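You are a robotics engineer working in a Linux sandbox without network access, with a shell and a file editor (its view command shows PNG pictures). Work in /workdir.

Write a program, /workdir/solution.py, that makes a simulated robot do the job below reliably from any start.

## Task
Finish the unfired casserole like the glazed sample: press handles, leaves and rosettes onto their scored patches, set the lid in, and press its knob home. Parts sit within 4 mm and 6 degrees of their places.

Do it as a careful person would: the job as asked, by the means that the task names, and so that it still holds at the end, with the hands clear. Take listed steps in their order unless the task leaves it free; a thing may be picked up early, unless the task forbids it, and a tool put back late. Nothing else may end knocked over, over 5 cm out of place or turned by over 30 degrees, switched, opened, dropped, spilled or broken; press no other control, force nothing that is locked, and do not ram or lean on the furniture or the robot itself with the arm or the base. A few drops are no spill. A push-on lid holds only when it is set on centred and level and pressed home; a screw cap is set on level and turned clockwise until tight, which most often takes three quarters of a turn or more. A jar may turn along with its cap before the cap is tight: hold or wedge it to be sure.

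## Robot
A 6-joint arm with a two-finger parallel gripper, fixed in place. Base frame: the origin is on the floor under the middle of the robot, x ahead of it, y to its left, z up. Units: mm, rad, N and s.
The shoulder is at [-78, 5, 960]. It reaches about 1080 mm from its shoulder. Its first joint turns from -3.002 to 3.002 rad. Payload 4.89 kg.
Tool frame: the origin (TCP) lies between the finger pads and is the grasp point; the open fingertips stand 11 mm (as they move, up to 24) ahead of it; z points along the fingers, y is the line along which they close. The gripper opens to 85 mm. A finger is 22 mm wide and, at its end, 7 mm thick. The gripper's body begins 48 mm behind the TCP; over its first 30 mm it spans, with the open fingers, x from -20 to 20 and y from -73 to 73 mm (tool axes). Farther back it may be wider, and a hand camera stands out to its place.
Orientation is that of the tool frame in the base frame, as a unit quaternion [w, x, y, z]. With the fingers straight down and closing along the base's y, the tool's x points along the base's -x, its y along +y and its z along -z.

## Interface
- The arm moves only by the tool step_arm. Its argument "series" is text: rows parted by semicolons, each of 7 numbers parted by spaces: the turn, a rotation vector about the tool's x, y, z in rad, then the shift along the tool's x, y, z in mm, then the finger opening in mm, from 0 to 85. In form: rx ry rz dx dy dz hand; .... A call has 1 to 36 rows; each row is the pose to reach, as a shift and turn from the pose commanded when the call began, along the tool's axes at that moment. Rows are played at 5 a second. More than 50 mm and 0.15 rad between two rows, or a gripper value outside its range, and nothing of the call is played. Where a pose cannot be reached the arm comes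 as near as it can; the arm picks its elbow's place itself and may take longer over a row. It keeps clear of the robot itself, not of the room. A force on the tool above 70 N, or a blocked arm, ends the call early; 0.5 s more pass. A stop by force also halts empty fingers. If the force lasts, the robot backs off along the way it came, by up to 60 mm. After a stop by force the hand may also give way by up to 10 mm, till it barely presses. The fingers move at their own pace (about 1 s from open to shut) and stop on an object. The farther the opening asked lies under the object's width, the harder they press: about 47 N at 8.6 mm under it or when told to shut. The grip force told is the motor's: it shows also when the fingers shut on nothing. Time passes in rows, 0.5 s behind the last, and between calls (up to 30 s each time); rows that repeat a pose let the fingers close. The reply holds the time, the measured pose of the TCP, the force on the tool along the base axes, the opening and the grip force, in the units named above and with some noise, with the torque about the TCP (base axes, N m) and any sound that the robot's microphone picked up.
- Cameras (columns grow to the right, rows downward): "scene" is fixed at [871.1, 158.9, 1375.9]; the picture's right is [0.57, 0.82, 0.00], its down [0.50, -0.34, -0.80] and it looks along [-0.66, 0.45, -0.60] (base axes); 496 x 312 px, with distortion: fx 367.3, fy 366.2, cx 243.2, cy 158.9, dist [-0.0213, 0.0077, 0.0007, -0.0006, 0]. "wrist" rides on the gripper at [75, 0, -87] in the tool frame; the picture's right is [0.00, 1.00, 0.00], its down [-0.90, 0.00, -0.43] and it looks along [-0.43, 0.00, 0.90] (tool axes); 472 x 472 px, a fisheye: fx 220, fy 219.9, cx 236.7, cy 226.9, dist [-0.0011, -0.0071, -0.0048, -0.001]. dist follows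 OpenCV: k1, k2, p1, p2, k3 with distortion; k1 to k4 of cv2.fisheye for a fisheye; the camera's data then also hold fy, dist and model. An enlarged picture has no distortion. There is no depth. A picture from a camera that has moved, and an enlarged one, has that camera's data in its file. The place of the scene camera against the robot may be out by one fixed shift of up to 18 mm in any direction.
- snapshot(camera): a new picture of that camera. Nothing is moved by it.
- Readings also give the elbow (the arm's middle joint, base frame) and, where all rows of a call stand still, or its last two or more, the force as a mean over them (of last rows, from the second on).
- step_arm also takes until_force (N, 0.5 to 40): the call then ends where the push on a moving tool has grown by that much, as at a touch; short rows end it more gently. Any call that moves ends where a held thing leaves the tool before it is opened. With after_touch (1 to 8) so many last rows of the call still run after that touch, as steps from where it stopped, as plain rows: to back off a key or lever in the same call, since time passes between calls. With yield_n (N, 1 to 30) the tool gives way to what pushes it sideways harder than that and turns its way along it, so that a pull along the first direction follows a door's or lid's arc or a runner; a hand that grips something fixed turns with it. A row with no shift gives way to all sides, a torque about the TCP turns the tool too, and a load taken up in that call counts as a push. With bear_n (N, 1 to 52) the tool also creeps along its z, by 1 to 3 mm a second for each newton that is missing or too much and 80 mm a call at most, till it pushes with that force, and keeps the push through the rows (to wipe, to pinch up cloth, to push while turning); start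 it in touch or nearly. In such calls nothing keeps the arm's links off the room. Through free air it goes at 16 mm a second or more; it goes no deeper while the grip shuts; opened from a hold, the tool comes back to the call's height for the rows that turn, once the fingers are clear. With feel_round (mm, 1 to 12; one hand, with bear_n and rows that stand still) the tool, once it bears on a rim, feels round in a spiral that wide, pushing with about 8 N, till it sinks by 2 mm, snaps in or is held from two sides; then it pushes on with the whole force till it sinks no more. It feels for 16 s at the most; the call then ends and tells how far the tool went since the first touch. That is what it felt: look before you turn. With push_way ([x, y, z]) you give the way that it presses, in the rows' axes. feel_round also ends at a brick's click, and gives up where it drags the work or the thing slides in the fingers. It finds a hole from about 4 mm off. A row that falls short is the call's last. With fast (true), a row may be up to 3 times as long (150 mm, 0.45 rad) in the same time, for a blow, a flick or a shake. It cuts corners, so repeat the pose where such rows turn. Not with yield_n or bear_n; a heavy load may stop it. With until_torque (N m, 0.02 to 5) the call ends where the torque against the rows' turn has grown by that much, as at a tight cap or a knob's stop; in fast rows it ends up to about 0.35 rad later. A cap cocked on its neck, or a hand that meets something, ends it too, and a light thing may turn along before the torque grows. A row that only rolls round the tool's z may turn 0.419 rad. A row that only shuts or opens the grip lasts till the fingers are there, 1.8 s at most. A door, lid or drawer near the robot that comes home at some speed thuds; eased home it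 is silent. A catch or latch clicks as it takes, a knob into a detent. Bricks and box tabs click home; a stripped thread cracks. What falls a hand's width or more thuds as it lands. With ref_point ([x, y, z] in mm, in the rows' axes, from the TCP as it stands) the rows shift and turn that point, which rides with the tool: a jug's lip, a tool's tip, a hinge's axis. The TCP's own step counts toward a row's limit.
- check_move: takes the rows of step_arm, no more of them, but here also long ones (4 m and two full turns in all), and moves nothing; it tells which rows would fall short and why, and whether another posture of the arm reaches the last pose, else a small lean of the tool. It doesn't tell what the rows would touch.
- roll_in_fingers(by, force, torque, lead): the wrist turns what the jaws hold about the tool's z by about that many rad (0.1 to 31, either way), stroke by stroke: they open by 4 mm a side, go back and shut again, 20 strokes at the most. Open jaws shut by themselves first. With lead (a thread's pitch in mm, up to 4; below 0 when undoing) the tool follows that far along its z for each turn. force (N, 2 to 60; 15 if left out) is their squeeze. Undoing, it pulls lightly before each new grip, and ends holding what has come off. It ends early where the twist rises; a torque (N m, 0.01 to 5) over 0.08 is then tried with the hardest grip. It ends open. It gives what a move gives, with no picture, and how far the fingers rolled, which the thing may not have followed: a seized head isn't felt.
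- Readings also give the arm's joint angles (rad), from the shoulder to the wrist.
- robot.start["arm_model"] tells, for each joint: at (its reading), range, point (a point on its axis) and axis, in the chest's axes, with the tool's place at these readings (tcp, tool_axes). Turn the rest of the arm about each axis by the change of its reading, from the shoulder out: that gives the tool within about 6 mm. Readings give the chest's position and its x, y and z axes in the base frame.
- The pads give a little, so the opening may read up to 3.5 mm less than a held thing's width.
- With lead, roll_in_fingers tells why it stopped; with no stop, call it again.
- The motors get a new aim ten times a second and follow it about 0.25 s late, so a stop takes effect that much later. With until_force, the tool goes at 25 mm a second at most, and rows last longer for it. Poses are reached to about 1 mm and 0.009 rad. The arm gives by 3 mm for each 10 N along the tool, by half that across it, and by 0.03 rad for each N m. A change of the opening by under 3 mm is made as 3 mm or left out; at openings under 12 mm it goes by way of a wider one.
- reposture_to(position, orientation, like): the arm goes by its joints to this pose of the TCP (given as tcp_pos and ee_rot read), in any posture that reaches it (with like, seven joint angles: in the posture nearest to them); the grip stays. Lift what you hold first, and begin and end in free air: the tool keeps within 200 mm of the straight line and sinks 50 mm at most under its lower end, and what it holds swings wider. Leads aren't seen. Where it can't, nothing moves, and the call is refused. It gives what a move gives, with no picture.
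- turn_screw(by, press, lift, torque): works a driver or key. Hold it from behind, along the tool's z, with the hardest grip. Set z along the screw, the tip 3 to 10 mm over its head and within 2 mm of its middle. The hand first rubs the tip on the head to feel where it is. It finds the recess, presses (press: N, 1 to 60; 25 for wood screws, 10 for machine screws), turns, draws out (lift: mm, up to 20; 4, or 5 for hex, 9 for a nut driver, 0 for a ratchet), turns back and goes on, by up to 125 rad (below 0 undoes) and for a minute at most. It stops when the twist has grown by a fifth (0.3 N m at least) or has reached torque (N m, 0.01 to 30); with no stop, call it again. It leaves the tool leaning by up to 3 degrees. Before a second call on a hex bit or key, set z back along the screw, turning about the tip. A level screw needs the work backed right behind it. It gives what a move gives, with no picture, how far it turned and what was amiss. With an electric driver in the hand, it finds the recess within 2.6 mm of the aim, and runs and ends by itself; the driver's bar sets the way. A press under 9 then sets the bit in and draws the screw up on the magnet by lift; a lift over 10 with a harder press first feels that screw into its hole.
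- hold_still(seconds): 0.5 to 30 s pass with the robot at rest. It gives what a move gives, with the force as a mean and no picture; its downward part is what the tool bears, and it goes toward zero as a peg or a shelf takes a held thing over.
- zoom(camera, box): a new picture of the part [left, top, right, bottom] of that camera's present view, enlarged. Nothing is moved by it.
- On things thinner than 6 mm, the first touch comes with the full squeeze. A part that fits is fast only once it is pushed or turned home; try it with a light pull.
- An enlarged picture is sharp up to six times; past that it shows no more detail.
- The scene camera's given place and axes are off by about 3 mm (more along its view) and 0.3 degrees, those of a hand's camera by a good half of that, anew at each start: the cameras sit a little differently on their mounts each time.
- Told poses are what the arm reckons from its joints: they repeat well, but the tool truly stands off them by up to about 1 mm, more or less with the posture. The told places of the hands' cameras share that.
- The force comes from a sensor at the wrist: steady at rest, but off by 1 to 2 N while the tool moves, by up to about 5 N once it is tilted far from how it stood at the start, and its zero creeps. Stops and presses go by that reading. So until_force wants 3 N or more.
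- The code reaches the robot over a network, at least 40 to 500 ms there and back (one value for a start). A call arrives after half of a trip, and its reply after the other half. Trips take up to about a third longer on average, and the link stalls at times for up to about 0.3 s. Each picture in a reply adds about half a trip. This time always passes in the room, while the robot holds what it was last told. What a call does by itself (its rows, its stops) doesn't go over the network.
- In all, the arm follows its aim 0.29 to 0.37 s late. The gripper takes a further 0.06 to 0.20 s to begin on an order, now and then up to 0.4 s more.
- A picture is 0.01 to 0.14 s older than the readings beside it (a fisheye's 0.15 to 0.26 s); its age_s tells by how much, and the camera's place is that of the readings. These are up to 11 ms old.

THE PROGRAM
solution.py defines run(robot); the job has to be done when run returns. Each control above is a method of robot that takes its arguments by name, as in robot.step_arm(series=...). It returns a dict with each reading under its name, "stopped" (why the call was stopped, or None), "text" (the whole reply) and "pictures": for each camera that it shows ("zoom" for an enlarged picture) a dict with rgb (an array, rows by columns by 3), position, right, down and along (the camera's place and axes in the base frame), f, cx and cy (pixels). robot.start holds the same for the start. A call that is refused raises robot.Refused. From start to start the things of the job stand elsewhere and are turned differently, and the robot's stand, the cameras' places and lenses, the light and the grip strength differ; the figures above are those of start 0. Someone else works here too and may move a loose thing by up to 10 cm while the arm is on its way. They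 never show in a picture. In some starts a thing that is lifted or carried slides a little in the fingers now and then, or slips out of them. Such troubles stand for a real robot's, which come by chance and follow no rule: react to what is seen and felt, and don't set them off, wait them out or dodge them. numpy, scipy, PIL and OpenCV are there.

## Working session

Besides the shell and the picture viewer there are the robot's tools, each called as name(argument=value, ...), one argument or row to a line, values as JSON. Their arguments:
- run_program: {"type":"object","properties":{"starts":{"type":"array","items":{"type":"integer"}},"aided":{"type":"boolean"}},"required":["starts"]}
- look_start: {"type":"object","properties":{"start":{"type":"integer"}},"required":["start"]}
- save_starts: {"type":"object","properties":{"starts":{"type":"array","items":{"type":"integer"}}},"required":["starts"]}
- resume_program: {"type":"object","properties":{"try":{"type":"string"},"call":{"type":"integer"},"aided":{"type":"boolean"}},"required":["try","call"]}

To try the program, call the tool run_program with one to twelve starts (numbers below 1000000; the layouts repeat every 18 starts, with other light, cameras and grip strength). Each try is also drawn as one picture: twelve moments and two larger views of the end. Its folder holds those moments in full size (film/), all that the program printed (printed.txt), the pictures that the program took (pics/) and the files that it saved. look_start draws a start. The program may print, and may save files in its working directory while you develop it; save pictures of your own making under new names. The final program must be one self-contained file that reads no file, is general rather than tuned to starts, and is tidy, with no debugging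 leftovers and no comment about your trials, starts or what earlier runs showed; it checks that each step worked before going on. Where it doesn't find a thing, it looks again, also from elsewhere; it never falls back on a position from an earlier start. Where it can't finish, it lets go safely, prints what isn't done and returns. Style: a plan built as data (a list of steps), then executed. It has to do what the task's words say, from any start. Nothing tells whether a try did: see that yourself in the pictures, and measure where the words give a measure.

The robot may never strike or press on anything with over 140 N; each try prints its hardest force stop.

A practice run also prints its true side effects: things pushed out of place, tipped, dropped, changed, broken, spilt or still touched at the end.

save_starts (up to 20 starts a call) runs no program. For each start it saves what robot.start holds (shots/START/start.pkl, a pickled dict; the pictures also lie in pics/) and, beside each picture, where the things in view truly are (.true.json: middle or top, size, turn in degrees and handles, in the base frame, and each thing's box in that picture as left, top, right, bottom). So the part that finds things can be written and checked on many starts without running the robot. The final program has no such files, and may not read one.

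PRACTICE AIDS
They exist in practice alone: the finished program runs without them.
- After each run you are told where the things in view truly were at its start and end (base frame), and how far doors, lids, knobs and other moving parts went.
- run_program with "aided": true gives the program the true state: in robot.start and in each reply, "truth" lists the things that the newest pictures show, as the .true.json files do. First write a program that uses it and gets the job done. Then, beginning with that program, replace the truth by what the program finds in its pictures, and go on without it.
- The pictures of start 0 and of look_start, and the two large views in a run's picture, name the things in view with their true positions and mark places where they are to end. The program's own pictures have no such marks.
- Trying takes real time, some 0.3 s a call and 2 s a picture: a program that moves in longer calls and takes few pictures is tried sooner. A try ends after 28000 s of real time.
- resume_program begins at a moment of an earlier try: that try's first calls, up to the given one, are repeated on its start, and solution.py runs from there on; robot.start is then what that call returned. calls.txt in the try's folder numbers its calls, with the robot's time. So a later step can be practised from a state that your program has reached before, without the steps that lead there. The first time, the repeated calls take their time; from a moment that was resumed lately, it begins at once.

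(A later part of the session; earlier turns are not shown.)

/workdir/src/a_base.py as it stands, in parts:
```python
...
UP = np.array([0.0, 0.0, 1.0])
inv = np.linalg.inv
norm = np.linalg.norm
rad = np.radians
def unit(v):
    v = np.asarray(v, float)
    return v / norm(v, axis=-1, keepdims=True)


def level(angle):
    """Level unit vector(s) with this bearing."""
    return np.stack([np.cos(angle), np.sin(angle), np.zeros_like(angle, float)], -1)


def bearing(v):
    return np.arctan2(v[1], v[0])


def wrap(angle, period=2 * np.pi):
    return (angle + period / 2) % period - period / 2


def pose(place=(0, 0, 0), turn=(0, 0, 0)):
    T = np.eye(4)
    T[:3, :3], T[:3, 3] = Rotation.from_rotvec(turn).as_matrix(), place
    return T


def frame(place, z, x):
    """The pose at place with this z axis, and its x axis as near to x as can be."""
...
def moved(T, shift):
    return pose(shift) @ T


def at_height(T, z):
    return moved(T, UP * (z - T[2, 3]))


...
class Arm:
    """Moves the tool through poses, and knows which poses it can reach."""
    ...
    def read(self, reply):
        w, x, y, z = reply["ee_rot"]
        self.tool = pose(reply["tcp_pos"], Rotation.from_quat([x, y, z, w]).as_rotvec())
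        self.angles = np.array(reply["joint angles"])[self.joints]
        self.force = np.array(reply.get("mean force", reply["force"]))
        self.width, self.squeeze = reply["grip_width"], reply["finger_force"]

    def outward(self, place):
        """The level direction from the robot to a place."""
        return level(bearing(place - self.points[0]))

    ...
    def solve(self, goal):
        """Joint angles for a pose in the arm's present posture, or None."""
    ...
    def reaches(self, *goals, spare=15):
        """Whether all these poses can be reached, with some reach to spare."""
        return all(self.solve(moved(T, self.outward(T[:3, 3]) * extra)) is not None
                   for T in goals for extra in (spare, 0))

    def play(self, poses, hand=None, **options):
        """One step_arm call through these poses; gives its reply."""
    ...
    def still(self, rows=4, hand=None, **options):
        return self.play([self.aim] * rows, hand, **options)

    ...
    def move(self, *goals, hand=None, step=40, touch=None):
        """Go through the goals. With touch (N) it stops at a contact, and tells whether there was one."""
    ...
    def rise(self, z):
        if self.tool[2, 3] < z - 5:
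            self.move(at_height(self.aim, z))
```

```bash
cd /workdir; cat > dev/job1.py <<'E'
import pickle
@dataclass(frozen=True)
class Kind:
    name: str
    width: float
    grip: float
    ease: float
    hold: float
    ahead: float
    height: float
    folds: int
HANDLE=Kind('loop handle',11.2,8.4,19.2,27,11,33,2); LEAF=Kind('clay leaf',16.8,14,22.3,2.2,24.3,8,2); ROSETTE=Kind('clay rosette',24,21,28.5,2.8,24.2,8,8)
CAM=frame((75,0,-87),(-0.4324,0,0.9017),(0,1,0))
def project(p,X):
    d=np.atleast_2d(X)-p['position']; c=np.stack([d@p['right'],d@p['down'],d@p['along']],-1)
    r=np.hypot(c[:,0],c[:,1])+1e-9; th=np.arctan2(r,c[:,2]); return c[:,:2]*(th/r)[:,None]*p['f']+[p['cx'],p['cy']]
def seat_of(pot,angle): return pot@pose(turn=UP*angle)@frame((87.6,0,93),(1,0,1),(0,1,0))
class Job:
    def __init__(s,robot): s.r=robot; s.a=Arm(robot); s.log=[]; s.known={}; s.truth=robot.start['truth']; s.pot=None
    def keep(s,o,k,tag):
        s.truth=o['truth']; s.log.append(dict(o['pictures'][k],tag=tag,tool=s.a.tool,w=s.a.width,truth=o['truth'],pot=s.pot)); s.see()
    def see(s):
        for t in s.truth:
            if t['name']=='unfired casserole': s.pot=pose((*t['centre'][:2],740),UP*rad(t['yaw']+270))
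    def snap(s,tag): s.keep(s.r.snapshot(camera='wrist'),'wrist',tag)
    def zoom(s,X,r,tag):
        q=dict(s.r.start['pictures']['wrist']); C=s.a.tool@CAM; q.update(position=C[:3,3],right=C[:3,0],down=C[:3,1],along=C[:3,2])
        u=project(q,X)[0]; h=np.clip(np.arctan(r/norm(X-C[:3,3]))*q['f'],39.5,200); u=np.clip(u,h,471.9-h)
        s.keep(s.r.zoom(camera='wrist',box=[int(u[0]-h),int(u[1]-h),int(u[0]+h),int(u[1]+h)]),'zoom',tag)
    def look(s,X,dist,x,d=UP,hand=85,**kw):
        u=s.a.outward(X)
        for lean in (0,.15,.3,.45,.6):
            e=unit(d-u*lean); T=frame(X+e*dist,-e,x)@pose(-CAM[:3,3])
            if s.a.reaches(T): break
        return T
    def find(s,name,near,zmax=800):
        c=[t for t in s.truth if t['name']==name and t['centre'][2]<zmax]
        t=min(c,key=lambda t:norm(t['centre']-near)); return pose((*t['centre'][:2],round(t['foot_top_z'][0]/5)*5),UP*rad(t['yaw']))
    def survey(s):
        a=s.a; sc=s.r.start['pictures']['scene']; aim=np.array(sc['position'])+np.array(sc['along'])*(780-sc['position'][2])/sc['along'][2]
        u=a.outward(aim); X=aim+40*u; X[2]=740; a.rise(1050); a.move(s.look(X,510,-u)); s.snap('over'); tr=s.truth
        c=s.pot[:3,3]+UP*100; u=a.outward(c); a.move(s.look(c-UP*100,480,-u)); s.snap('over2'); s.all=s.truth+tr+s.r.start['truth']; b=bearing(s.pot[:3,0])
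        for da,el,sg in ((50,55,-1),(0,60,0),(-50,55,1)):
            az=b+rad(da); d=level(az)*np.cos(rad(el))+UP*np.sin(rad(el))
            a.move(s.look(c,270,level(az+sg*np.pi/2),d)); s.zoom(c,135,'pot')
    def grip_for(s,kind,part,seat):
        a=s.a; best=None
        for lean in rad([0,10,15,20,25]):
            G=pose((0,0,kind.hold+(11*np.sin(lean) if kind.ahead>20 else 0)),(0,lean,0))@frame((0,0,kind.ahead),-UP,(1,0,0))
            for k in range(kind.folds):
                P=part@pose(turn=UP*2*np.pi*k/kind.folds)
                for flip in (0,1):
                    S=seat@pose(turn=UP*np.pi*flip)
                    if a.reaches(P@G,moved(P@G,UP*100),S@G,S@pose((0,0,45))@G):
                        cost=abs(a.solve(P@G)[5])*.5+abs(a.solve(S@G)[5])+.3*abs(a.solve(P@G)[5]-a.solve(S@G)[5])
                        if best is None or cost<best[0]: best=cost,P,S,G,flip,lean
            if best: return best[1:]
    def pick(s,kind,angle):
        a=s.a; s.truth=s.all; part=s.find(kind.name,s.pot[:3,3])
        s.all=[t for t in s.all if not(t['name']==kind.name and norm(t['centre'][:2]-part[:2,3])<5)]
        for k in range(4):
            P,S,G,flip,lean=s.grip_for(kind,part,seat_of(s.pot,angle)); X=P[:3,3]
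            T=s.look(X,210,P[:3,0]); a.rise(940 if k==0 else 880)
            a.move(*([at_height(T,940)] if k==0 else []),T,hand=kind.width+14); s.zoom(X+UP*8,45,'look '+kind.name); s.snap('lookw')
            new=s.find(kind.name,X)
            if norm(new[:3,3]-X)>5: part=new; print('moved'); continue
            a.move(moved(P@G,UP*(kind.height+6))); s.zoom(X+UP*8,45,'pre '+kind.name)
            new=s.find(kind.name,X)
            if norm(new[:3,3]-X)>5: part=new; print('moved late'); continue
            if a.move(P@G,step=5,touch=5): print('bump'); continue
            a.still(6,kind.grip)
            if a.squeeze>8 and abs(a.width-kind.width)<2.5: return P,G,flip
            print('missed',a.width,a.squeeze); a.still(3,kind.width+14); s.snap('missed'); part=s.find(kind.name,X)
    def press_on(s,kind,angle):
        a=s.a; P,G,flip=s.pick(kind,angle); c=s.pot[:3,3]; z=777+kind.height
        seat=lambda:seat_of(s.pot,angle)@pose(turn=UP*np.pi*flip)
        b=bearing(s.pot[:3,0]); back=bearing(-a.outward(c)); a0=back+wrap(bearing(P[:3,3]-c)-back); a1=back+wrap(b+angle-back); n=int(abs(a1-a0)/0.45)+1
        up=at_height(P,z); q0=a.solve(up@G); end=frame(c+level(a1)*160+UP*(z-740),UP,seat()[:3,0]); way=[up@G]
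        q1=a.solve(end@G); r0=norm((P[:3,3]-c)[:2])
        print(kind.name,'lean',np.degrees(np.arccos(-G[2,2])).round(),'j6',q0[5].round(2),q1 if q1 is None else q1[5].round(2),a.width,a.squeeze)
        spin=-(q1[5]-q0[5])+(q1[0]-q0[0]); spin+=wrap(bearing(end[:3,0])-bearing(P[:3,0])-spin)
        for k in range(1,n+1):
            az=a0+(a1-a0)*k/n; r=175 if k<n else 160
            way.append(pose(c+level(az)*r+UP*(z-740),UP*(bearing(P[:3,0])+spin*k/n))@G)
        a.move(way[0]); s.zoom(up[:3,3]+UP*8,45,'lifted '+kind.name)
        a.move(*way[1:],seat()@pose((0,0,45))@G,step=30)
        s.zoom(seat()[:3,3]*.6+.4*(c+UP*120),110,'hoverw '+kind.name); s.zoom((a.tool@inv(G))[:3,3],40,'hover '+kind.name)
        for k in range(5):
            S=seat(); nrm=S[:3,2]; down=unit(nrm-UP*np.sqrt(2))
            a.move(S@pose((0,0,3))@G); a.still(3); f0=a.force
            hit=a.move(S@pose((0,0,-5))@G,step=0.5,touch=2); d0=(inv(S)@a.tool@inv(G))[:3,3]; s.zoom(S[:3,3]+nrm*6,40,'touch '+kind.name)
            a.play([moved(a.aim,(-nrm+.15*down)*3)]*5); F=a.force-f0
            s.zoom(S[:3,3]+nrm*6,40,'pressed '+kind.name); t0=s.find(kind.name,S[:3,3],900)
            a.still(5,kind.ease); s.zoom(S[:3,3]+nrm*6,40,'eased '+kind.name); t1=s.find(kind.name,S[:3,3],900)
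            s.zoom(seat()[:3,3]*.6+.4*(c+UP*120),110,'easedw '+kind.name)
            slid=(t1-t0)[:2,3]@level(b+angle)[:2]/.707
            print('  ',hit,d0.round(1),'F',(S[:3,:3].T@F).round(1),'slid',round(slid,1))
            if slid<1.6: break
            a.aim=a.tool; a.still(5,kind.grip)
        a.aim=a.tool; S=seat(); a.move(moved(a.aim,nrm*40)); a.move(s.look(S[:3,3],165,S[:3,0],nrm,hand=None)); s.zoom(S[:3,3],45,'check '+kind.name); s.zoom(S[:3,3]*.6+.4*(c+UP*120),110,'checkw '+kind.name)
    def lid(s):
        a=s.a; s.truth=s.all; L=s.find('knobless lid',s.pot[:3,3]); X=L[:3,3]; u=a.outward(X)
        T=s.look(X,240,-u); a.rise(960); a.move(at_height(T,960),T,hand=36); s.zoom(X,85,'look lid'); L=s.find('knobless lid',X); L=frame(L[:3,3],UP,-u); X=L[:3,3]
        for lean in rad([0,10,15,20,25,30]):
            G=pose((0,0,25+11*np.sin(lean)),(0,lean,0))@frame((0,0,24.3),-UP,(1,0,0))
            if a.reaches(L@G,moved(L@G,UP*140)): break
        a.move(moved(L@G,UP*30)); s.zoom(X,85,'pre lid'); a.move(L@G,step=5,touch=5); a.still(6,0); print('lid lean',np.degrees(lean),a.width,a.squeeze)
        S=frame(s.pot[:3,3]+UP*116,UP,-u); a.move(at_height(L,885)@G,at_height(S,885)@G,step=30); s.zoom(S[:3,3],110,'hover lid')
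        S=frame(s.pot[:3,3]+UP*116,UP,-u); a.move(at_height(S,872)@G); a.still(3); a.move(at_height(S,845)@G,step=2,touch=3); print('  lid at',((a.tool@inv(G))[:3,3]-S[:3,3]).round(1))
        s.zoom(S[:3,3],110,'touch lid'); a.still(4,36); a.move(moved(a.aim,UP*50)); a.move(s.look(S[:3,3],200,-a.outward(S[:3,3]))); s.zoom(S[:3,3],100,'check lid'); s.zoom(S[:3,3]+UP*35,30,'stub')
        s.L=s.find('knobless lid',S[:3,3],900)
    def knob(s):
        a=s.a; s.truth=s.all; K=s.find('clay knob',s.pot[:3,3]); X=K[:3,3]; u=a.outward(X)
        T=s.look(X,240,-u); a.rise(960); a.move(at_height(T,960),T,hand=56); s.zoom(X+UP*20,45,'look knob'); K=s.find('clay knob',X); K=frame(K[:3,3],UP,-u); X=K[:3,3]
        G=frame((0,0,33),-UP,(1,0,0)); a.move(moved(K@G,UP*30)); s.zoom(X+UP*20,45,'pre knob'); a.move(K@G,step=5,touch=5); a.still(6,0); print('knob',a.width,a.squeeze)
        S=frame((*s.L[:2,3],879),UP,-a.outward(s.L[:3,3])); a.move(at_height(K,915)@G,at_height(S,915)@G,step=30); s.zoom(S[:3,3],100,'hover knob')
        a.move(at_height(S,895)@G); a.still(3); f0=a.force; a.move(at_height(S,870)@G,step=1,touch=4); z0=a.tool[2,3]; print('  knob at',((a.tool@inv(G))[:3,3]-S[:3,3]).round(1))
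        for k in range(10):
            o=a.play([moved(a.aim,-UP*2.5)]*4); print('   ',round(a.tool[2,3]-z0,1),(a.force-f0).round(1),[l for l in o['text'].split('\n') if 'heard' in l])
            if 'snap' in o['text'] or (a.force-f0)[2]>50: break
        s.zoom(S[:3,3]+UP*20,45,'pressed knob')
        a.move(at_height(a.aim,z0+4)); a.still(4); print('  pull',(a.force-f0).round(1)); a.move(at_height(a.aim,z0-8),step=1,touch=3); a.still(4,56); a.move(moved(a.aim,UP*50))
        c=s.pot[:3,3]+UP*100; b=bearing(s.pot[:3,0])
        for da,el,sg in ((50,55,-1),(-50,55,1)):
            az=b+rad(da); d=level(az)*np.cos(rad(el))+UP*np.sin(rad(el))
            a.move(s.look(c,270,level(az+sg*np.pi/2),d),hand=85); s.zoom(c,135,'final')
def run(robot):
    j=Job(robot)
    try:
        j.survey()
        for kind,ang in ((HANDLE,90),(HANDLE,-90),(LEAF,54),(LEAF,-54),(ROSETTE,18),(ROSETTE,-18)): j.press_on(kind,rad(ang))
        j.lid(); j.knob()
    finally: pickle.dump(j.log,open('log.pkl','wb'))
E
cat src/a_base.py dev/job1.py > solution.py
```

```text
(no output)
```

run_program(
  starts=[1],
  aided=true,
)

```text
start 1: the program ran to its end; ended at 424 s after 241 calls; force stops 0; side effects: none; picture: runs/039_start1/film.png
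truly, at the start (base frame, mm): loop handle middle [456.0, 619.0, 780.0], turned 45.0 degrees; loop handle middle [513.0, 562.0, 780.0], turned 45.0 degrees; clay leaf middle [400.0, 562.0, 769.0], turned -45.0 degrees; clay leaf middle [456.0, 506.0, 769.0], turned -45.0 degrees; clay rosette middle [343.0, 506.0, 769.0], turned -45.0 degrees; clay rosette middle [400.0, 449.0, 769.0], turned -45.0 degrees; knobless lid middle [158.0, 972.0, 757.0], turned 125.0 degrees; clay knob middle [91.0, 802.0, 754.0], turned 90.0 degrees; white witness cone middle [-73.0, 874.0, 774.0], turned -45.0 degrees; pink witness cone middle [-48.0, 900.0, 774.0], turned -45.0 degrees; dark cone rack middle [-49.0, 898.0, 748.0], turned 45.0 degrees; three-point stilt middle [-150.0, 946.0, 746.0], turned -45.0 degrees
truly, at the end (base frame, mm): loop handle middle [346.0, 641.0, 842.0], turned 45.0 degrees; loop handle middle [206.0, 780.0, 844.0], turned 46.0 degrees; clay leaf middle [290.0, 621.0, 835.0], turned 9.0 degrees; clay leaf middle [186.0, 725.0, 836.0], turned 78.0 degrees; clay rosette middle [234.0, 631.0, 836.0], turned -117.0 degrees; clay rosette middle [195.0, 669.0, 835.0], turned 27.0 degrees; knobless lid middle [276.0, 711.0, 873.0], turned 125.0 degrees; clay knob middle [276.0, 711.0, 893.0], turned 75.0 degrees; unfired casserole middle [276.0, 711.0, 803.0], turned -45.0 degrees; yellow witness cone middle [-22.0, 925.0, 774.0], turned -45.0 degrees; pink witness cone middle [-48.0, 900.0, 774.0], turned -45.0 degrees; glazed sample middle [421.0, 1022.0, 929.0], turned -45.0 degrees; white witness cone middle [-73.0, 874.0, 774.0], turned -45.0 degrees; dark cone rack middle [-49.0, 898.0, 748.0], turned 45.0 degrees; little red pot middle [52.0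, 1066.0, 769.0], turned -45.0 degrees; sample plinth middle [421.0, 1022.0, 795.0], turned -45.0 degrees
truly, parts that move: brown carton left top flap turns from 90 (shut) to 0 (open) degrees: 0 at the start, 0 to 0 on the way, 0 at the end; brown carton left wall turns from 90 (shut) to 0 (open) degrees: 2 at the start, 2 to 2 on the way, 2 at the end; brown carton front top flap turns from 90 (shut) to 0 (open) degrees: 0 at the start, 0 to 0 on the way, 0 at the end; brown carton left bottom flap turns from 90 (shut) to 0 (open) degrees: 0 at the start, 0 to 0 on the way, 0 at the end; brown carton front bottom flap turns from 90 (shut) to 0 (open) degrees: 0 at the start, 0 to 0 on the way, 0 at the end
loop handle lean 0.0 j6 0.03 0.08 11.2 19.6
   True [ 0.2  0.1 -0.1] F [ 1.  -0.1  5.1] slid 4.0
   True [ 0.1  1.  -0.5] F [1.1 1.7 4.6] slid 0.0
loop handle lean 15.0 j6 -0.08 0.52 11.2 19.7
   True [0.4 0.2 0.8] F [-1.5 -1.1  5.9] slid 0.0
clay leaf lean 0.0 j6 1.61 0.78 16.8 20.4
   True [-0.3  0.5  0.1] F [1.2 0.7 6.7] slid 0.0
clay leaf lean 0.0 j6 1.48 -0.11 16.8 19.7
   True [-0.5  0.3  0.6] F [ 0.3 -0.   6.4] slid 2.8
   True [-0.  -0.3  1. ] F [-0.5 -1.2  4.2] slid 0.0
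clay rosette lean 0.0 j6 0.04 1.56 24.1 20.8
   True [ 0.2 -0.1 -0.1] F [0.5 2.2 6.8] slid 0.0
clay rosette lean 0.0 j6 -0.1 -0.8 24.1 20.8
   True [ 0.1 -0.7 -0.5] F [ 1.1 -0.9  7.2] slid 0.0
lid lean 20.0 15.8 42.4
  lid at [0.  0.4 0.1]
knob 37.6 43.2
  knob at [0.1 0.5 1.6]
    -1.4 [ 0.1 -0.4  3.3] []
    -2.6 [-0.3 -0.6  5.8] []
    -3.5 [-0.4 -0.8  9.2] []
    -4.2 [-0.5 -1.3 12.4] []
    -4.7 [-0.7 -2.  16.2] []
    -5.2 [-1.2 -2.6 20.2] []
    -3.7 [-2.1 -5.7 26.2] ['heard: snap']
  pull [ 0.3  0.5 -3. ]
```

View /workdir/runs/039_start1/film.png

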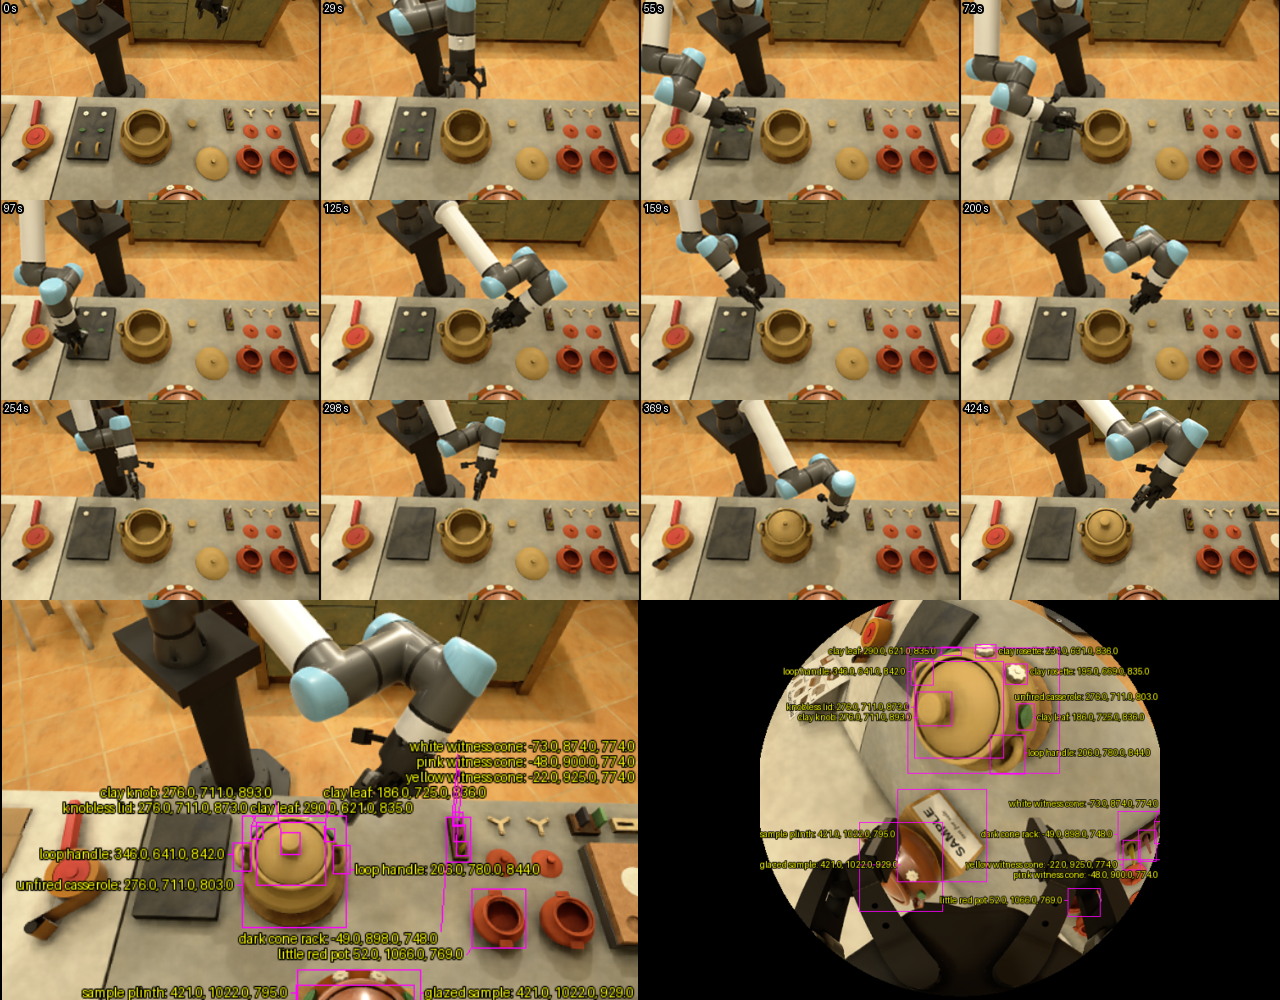

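```bash
cd /workdir; cat > tmp/show.py <<'E'
import sys,pickle,cv2,numpy as np,re
L=pickle.load(open(sys.argv[1]+'/log.pkl','rb')); pat=sys.argv[2]; n=int(sys.argv[3]); sz=int(sys.argv[4]) if len(sys.argv)>4 else 472
ims=[]
for i,l in enumerate(L):
    if re.search(pat,f"{i} {l['tag']}"):
        im=cv2.resize(np.ascontiguousarray(l['rgb'][...,::-1]),(sz,sz),interpolation=cv2.INTER_AREA); cv2.putText(im,f"{i} {l['tag']}",(4,14),0,0.5,(255,255,0),1,cv2.LINE_AA); ims.append(im)
while len(ims)%n: ims.append(np.zeros_like(ims[0]))
cv2.imwrite('tmp/m.png',np.vstack([np.hstack(ims[r:r+n]) for r in range(0,len(ims),n)])); print(len(ims))
E
python3 tmp/show.py runs/039_start1 'handle' 6 320
```

```text
30
```

View /workdir/tmp/m.png

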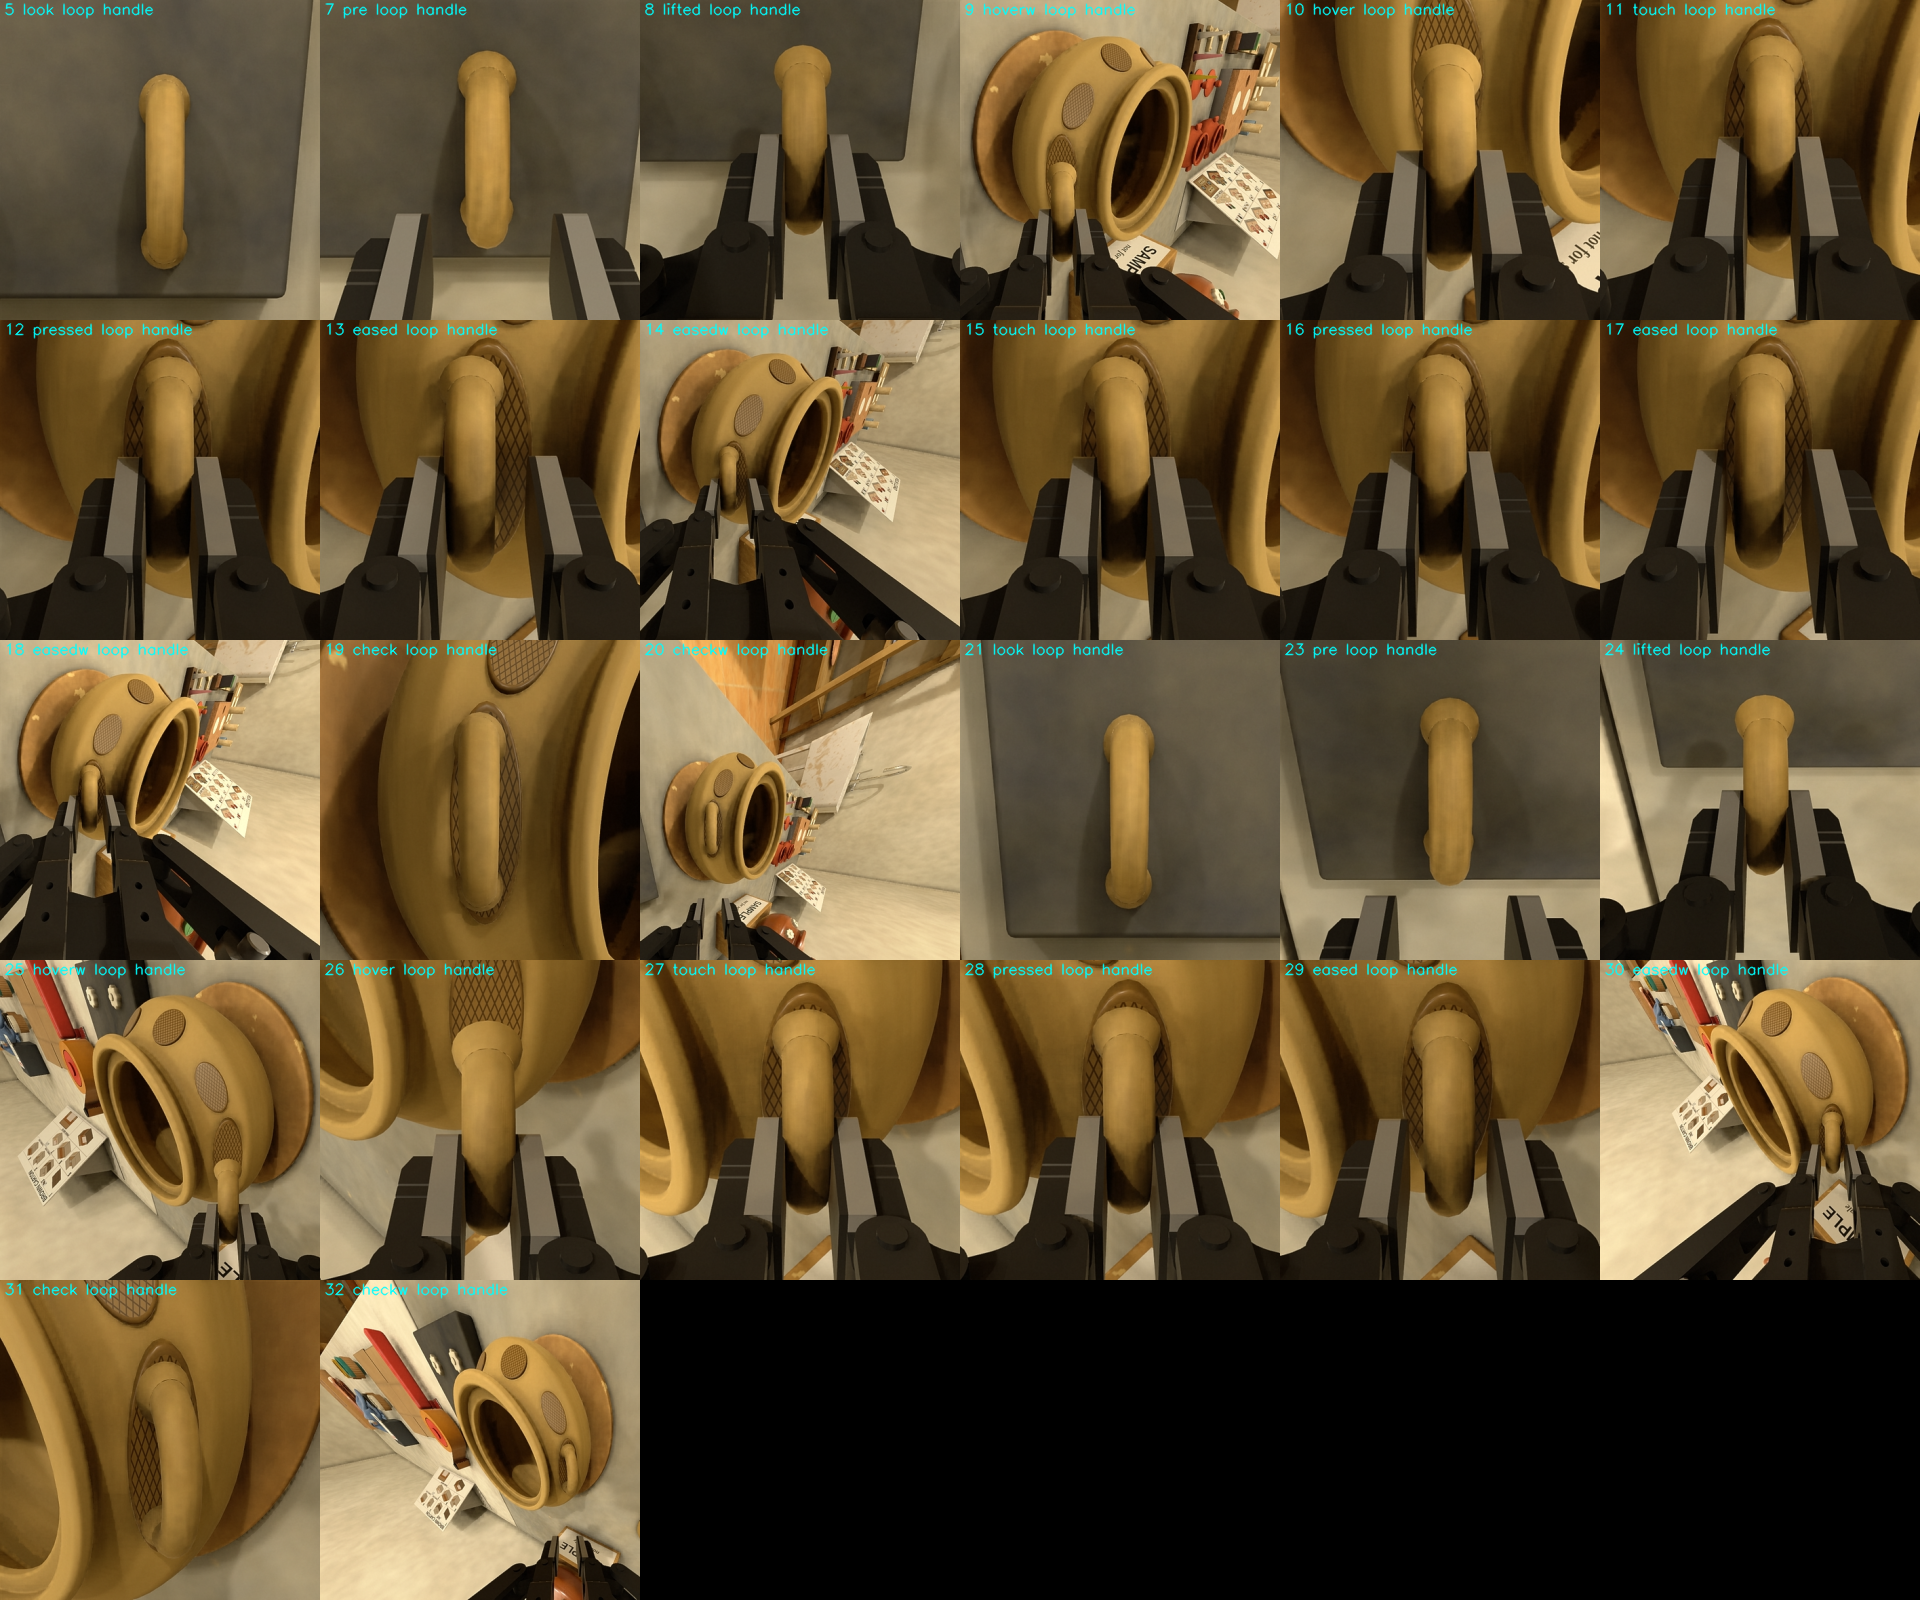

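```bash
cd /workdir; python3 tmp/show.py runs/039_start1 '(hoverw|hover|pressed|eased|check) clay|lid|knob|stub|final' 7 270
```

```text
35
```

View /workdir/tmp/m.png

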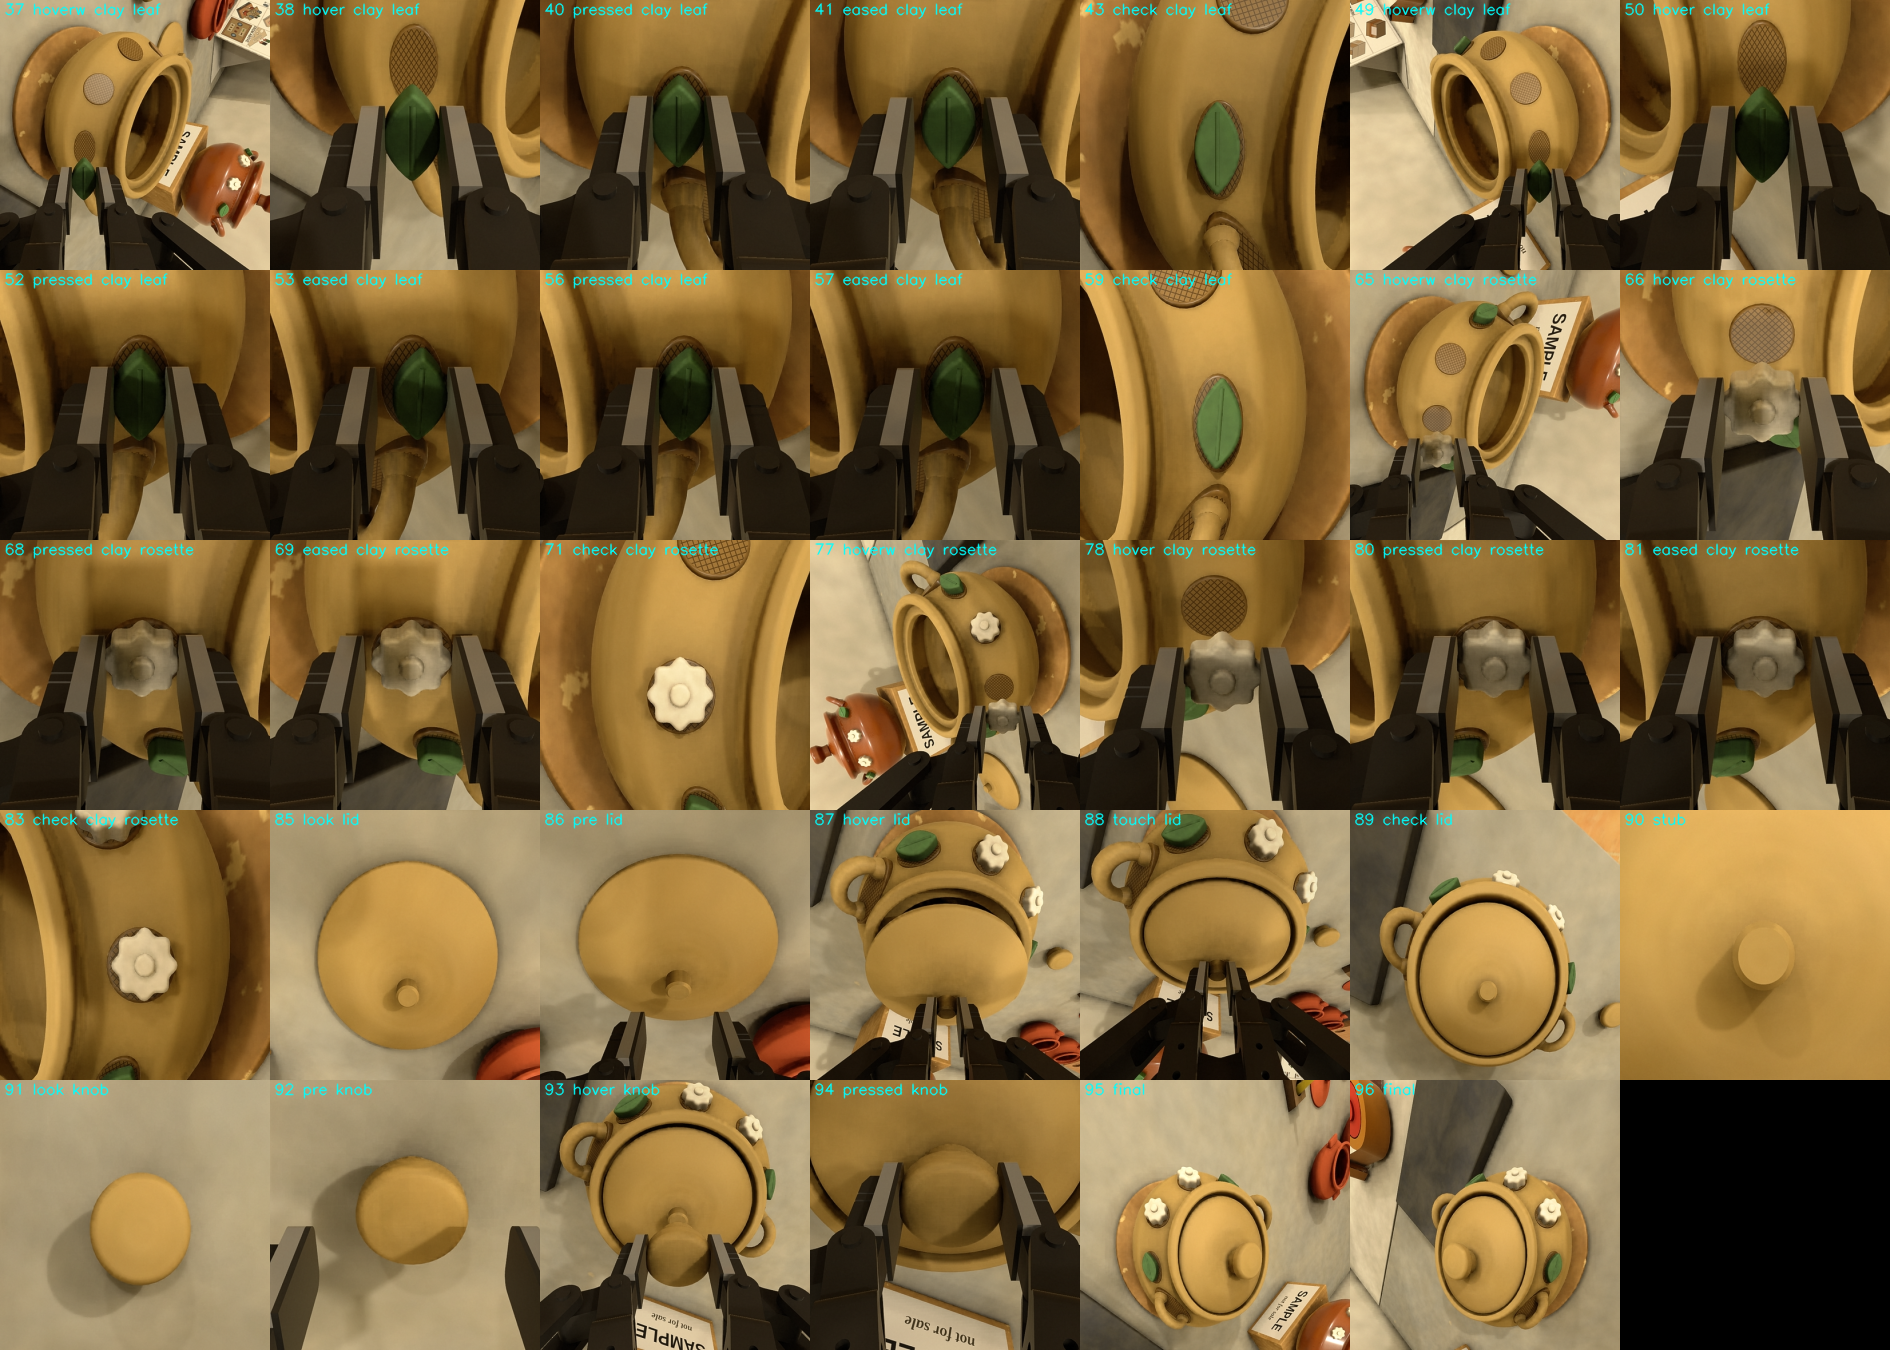

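```bash
cd /workdir; python3 - <<'E'
s=open('dev/job1.py').read()
s=s.replace("; s.snap('lookw')","").replace("; s.zoom(S[:3,3]+nrm*6,40,'touch '+kind.name)","").replace("; s.zoom(up[:3,3]+UP*8,45,'lifted '+kind.name)","").replace("; s.zoom(S[:3,3]*.6+.4*(c+UP*120),110,'checkw '+kind.name)","")
s=s.replace("(ROSETTE,-18)): j.press_on(kind,rad(ang))","""(ROSETTE,-18)):
            try: j.press_on(kind,rad(ang))
            except Slipped:
                a=j.a; X=a.tool[:3,3].copy(); X[2]=740; print('SLIP',a.tool[:3,3]); a.rise(940); a.move(j.look(X,320,-a.outward(X)),hand=85); j.snap('slip'); j.zoom(X,120,'slip')""")
s=s.replace("print('   ',round(a.tool[2,3]-z0,1),(a.force-f0).round(1),[l for l in o['text'].split('\\n') if 'heard' in l])","print(round((a.force-f0)[2]),*[l for l in o['text'].split('\\n') if 'heard' in l],end=' ')")
s=s.replace("        print(kind.name,'lean',np.degrees(np.arccos(-G[2,2])).round(),'j6',q0[5].round(2),q1 if q1 is None else q1[5].round(2),a.width,a.squeeze)\n","        print(kind.name[5:],np.degrees(np.arccos(-G[2,2])).round(),a.squeeze)\n")
open('dev/job1.py','w').write(s)
E
cat src/a_base.py dev/job1.py > solution.py
```

```text
(no output)
```

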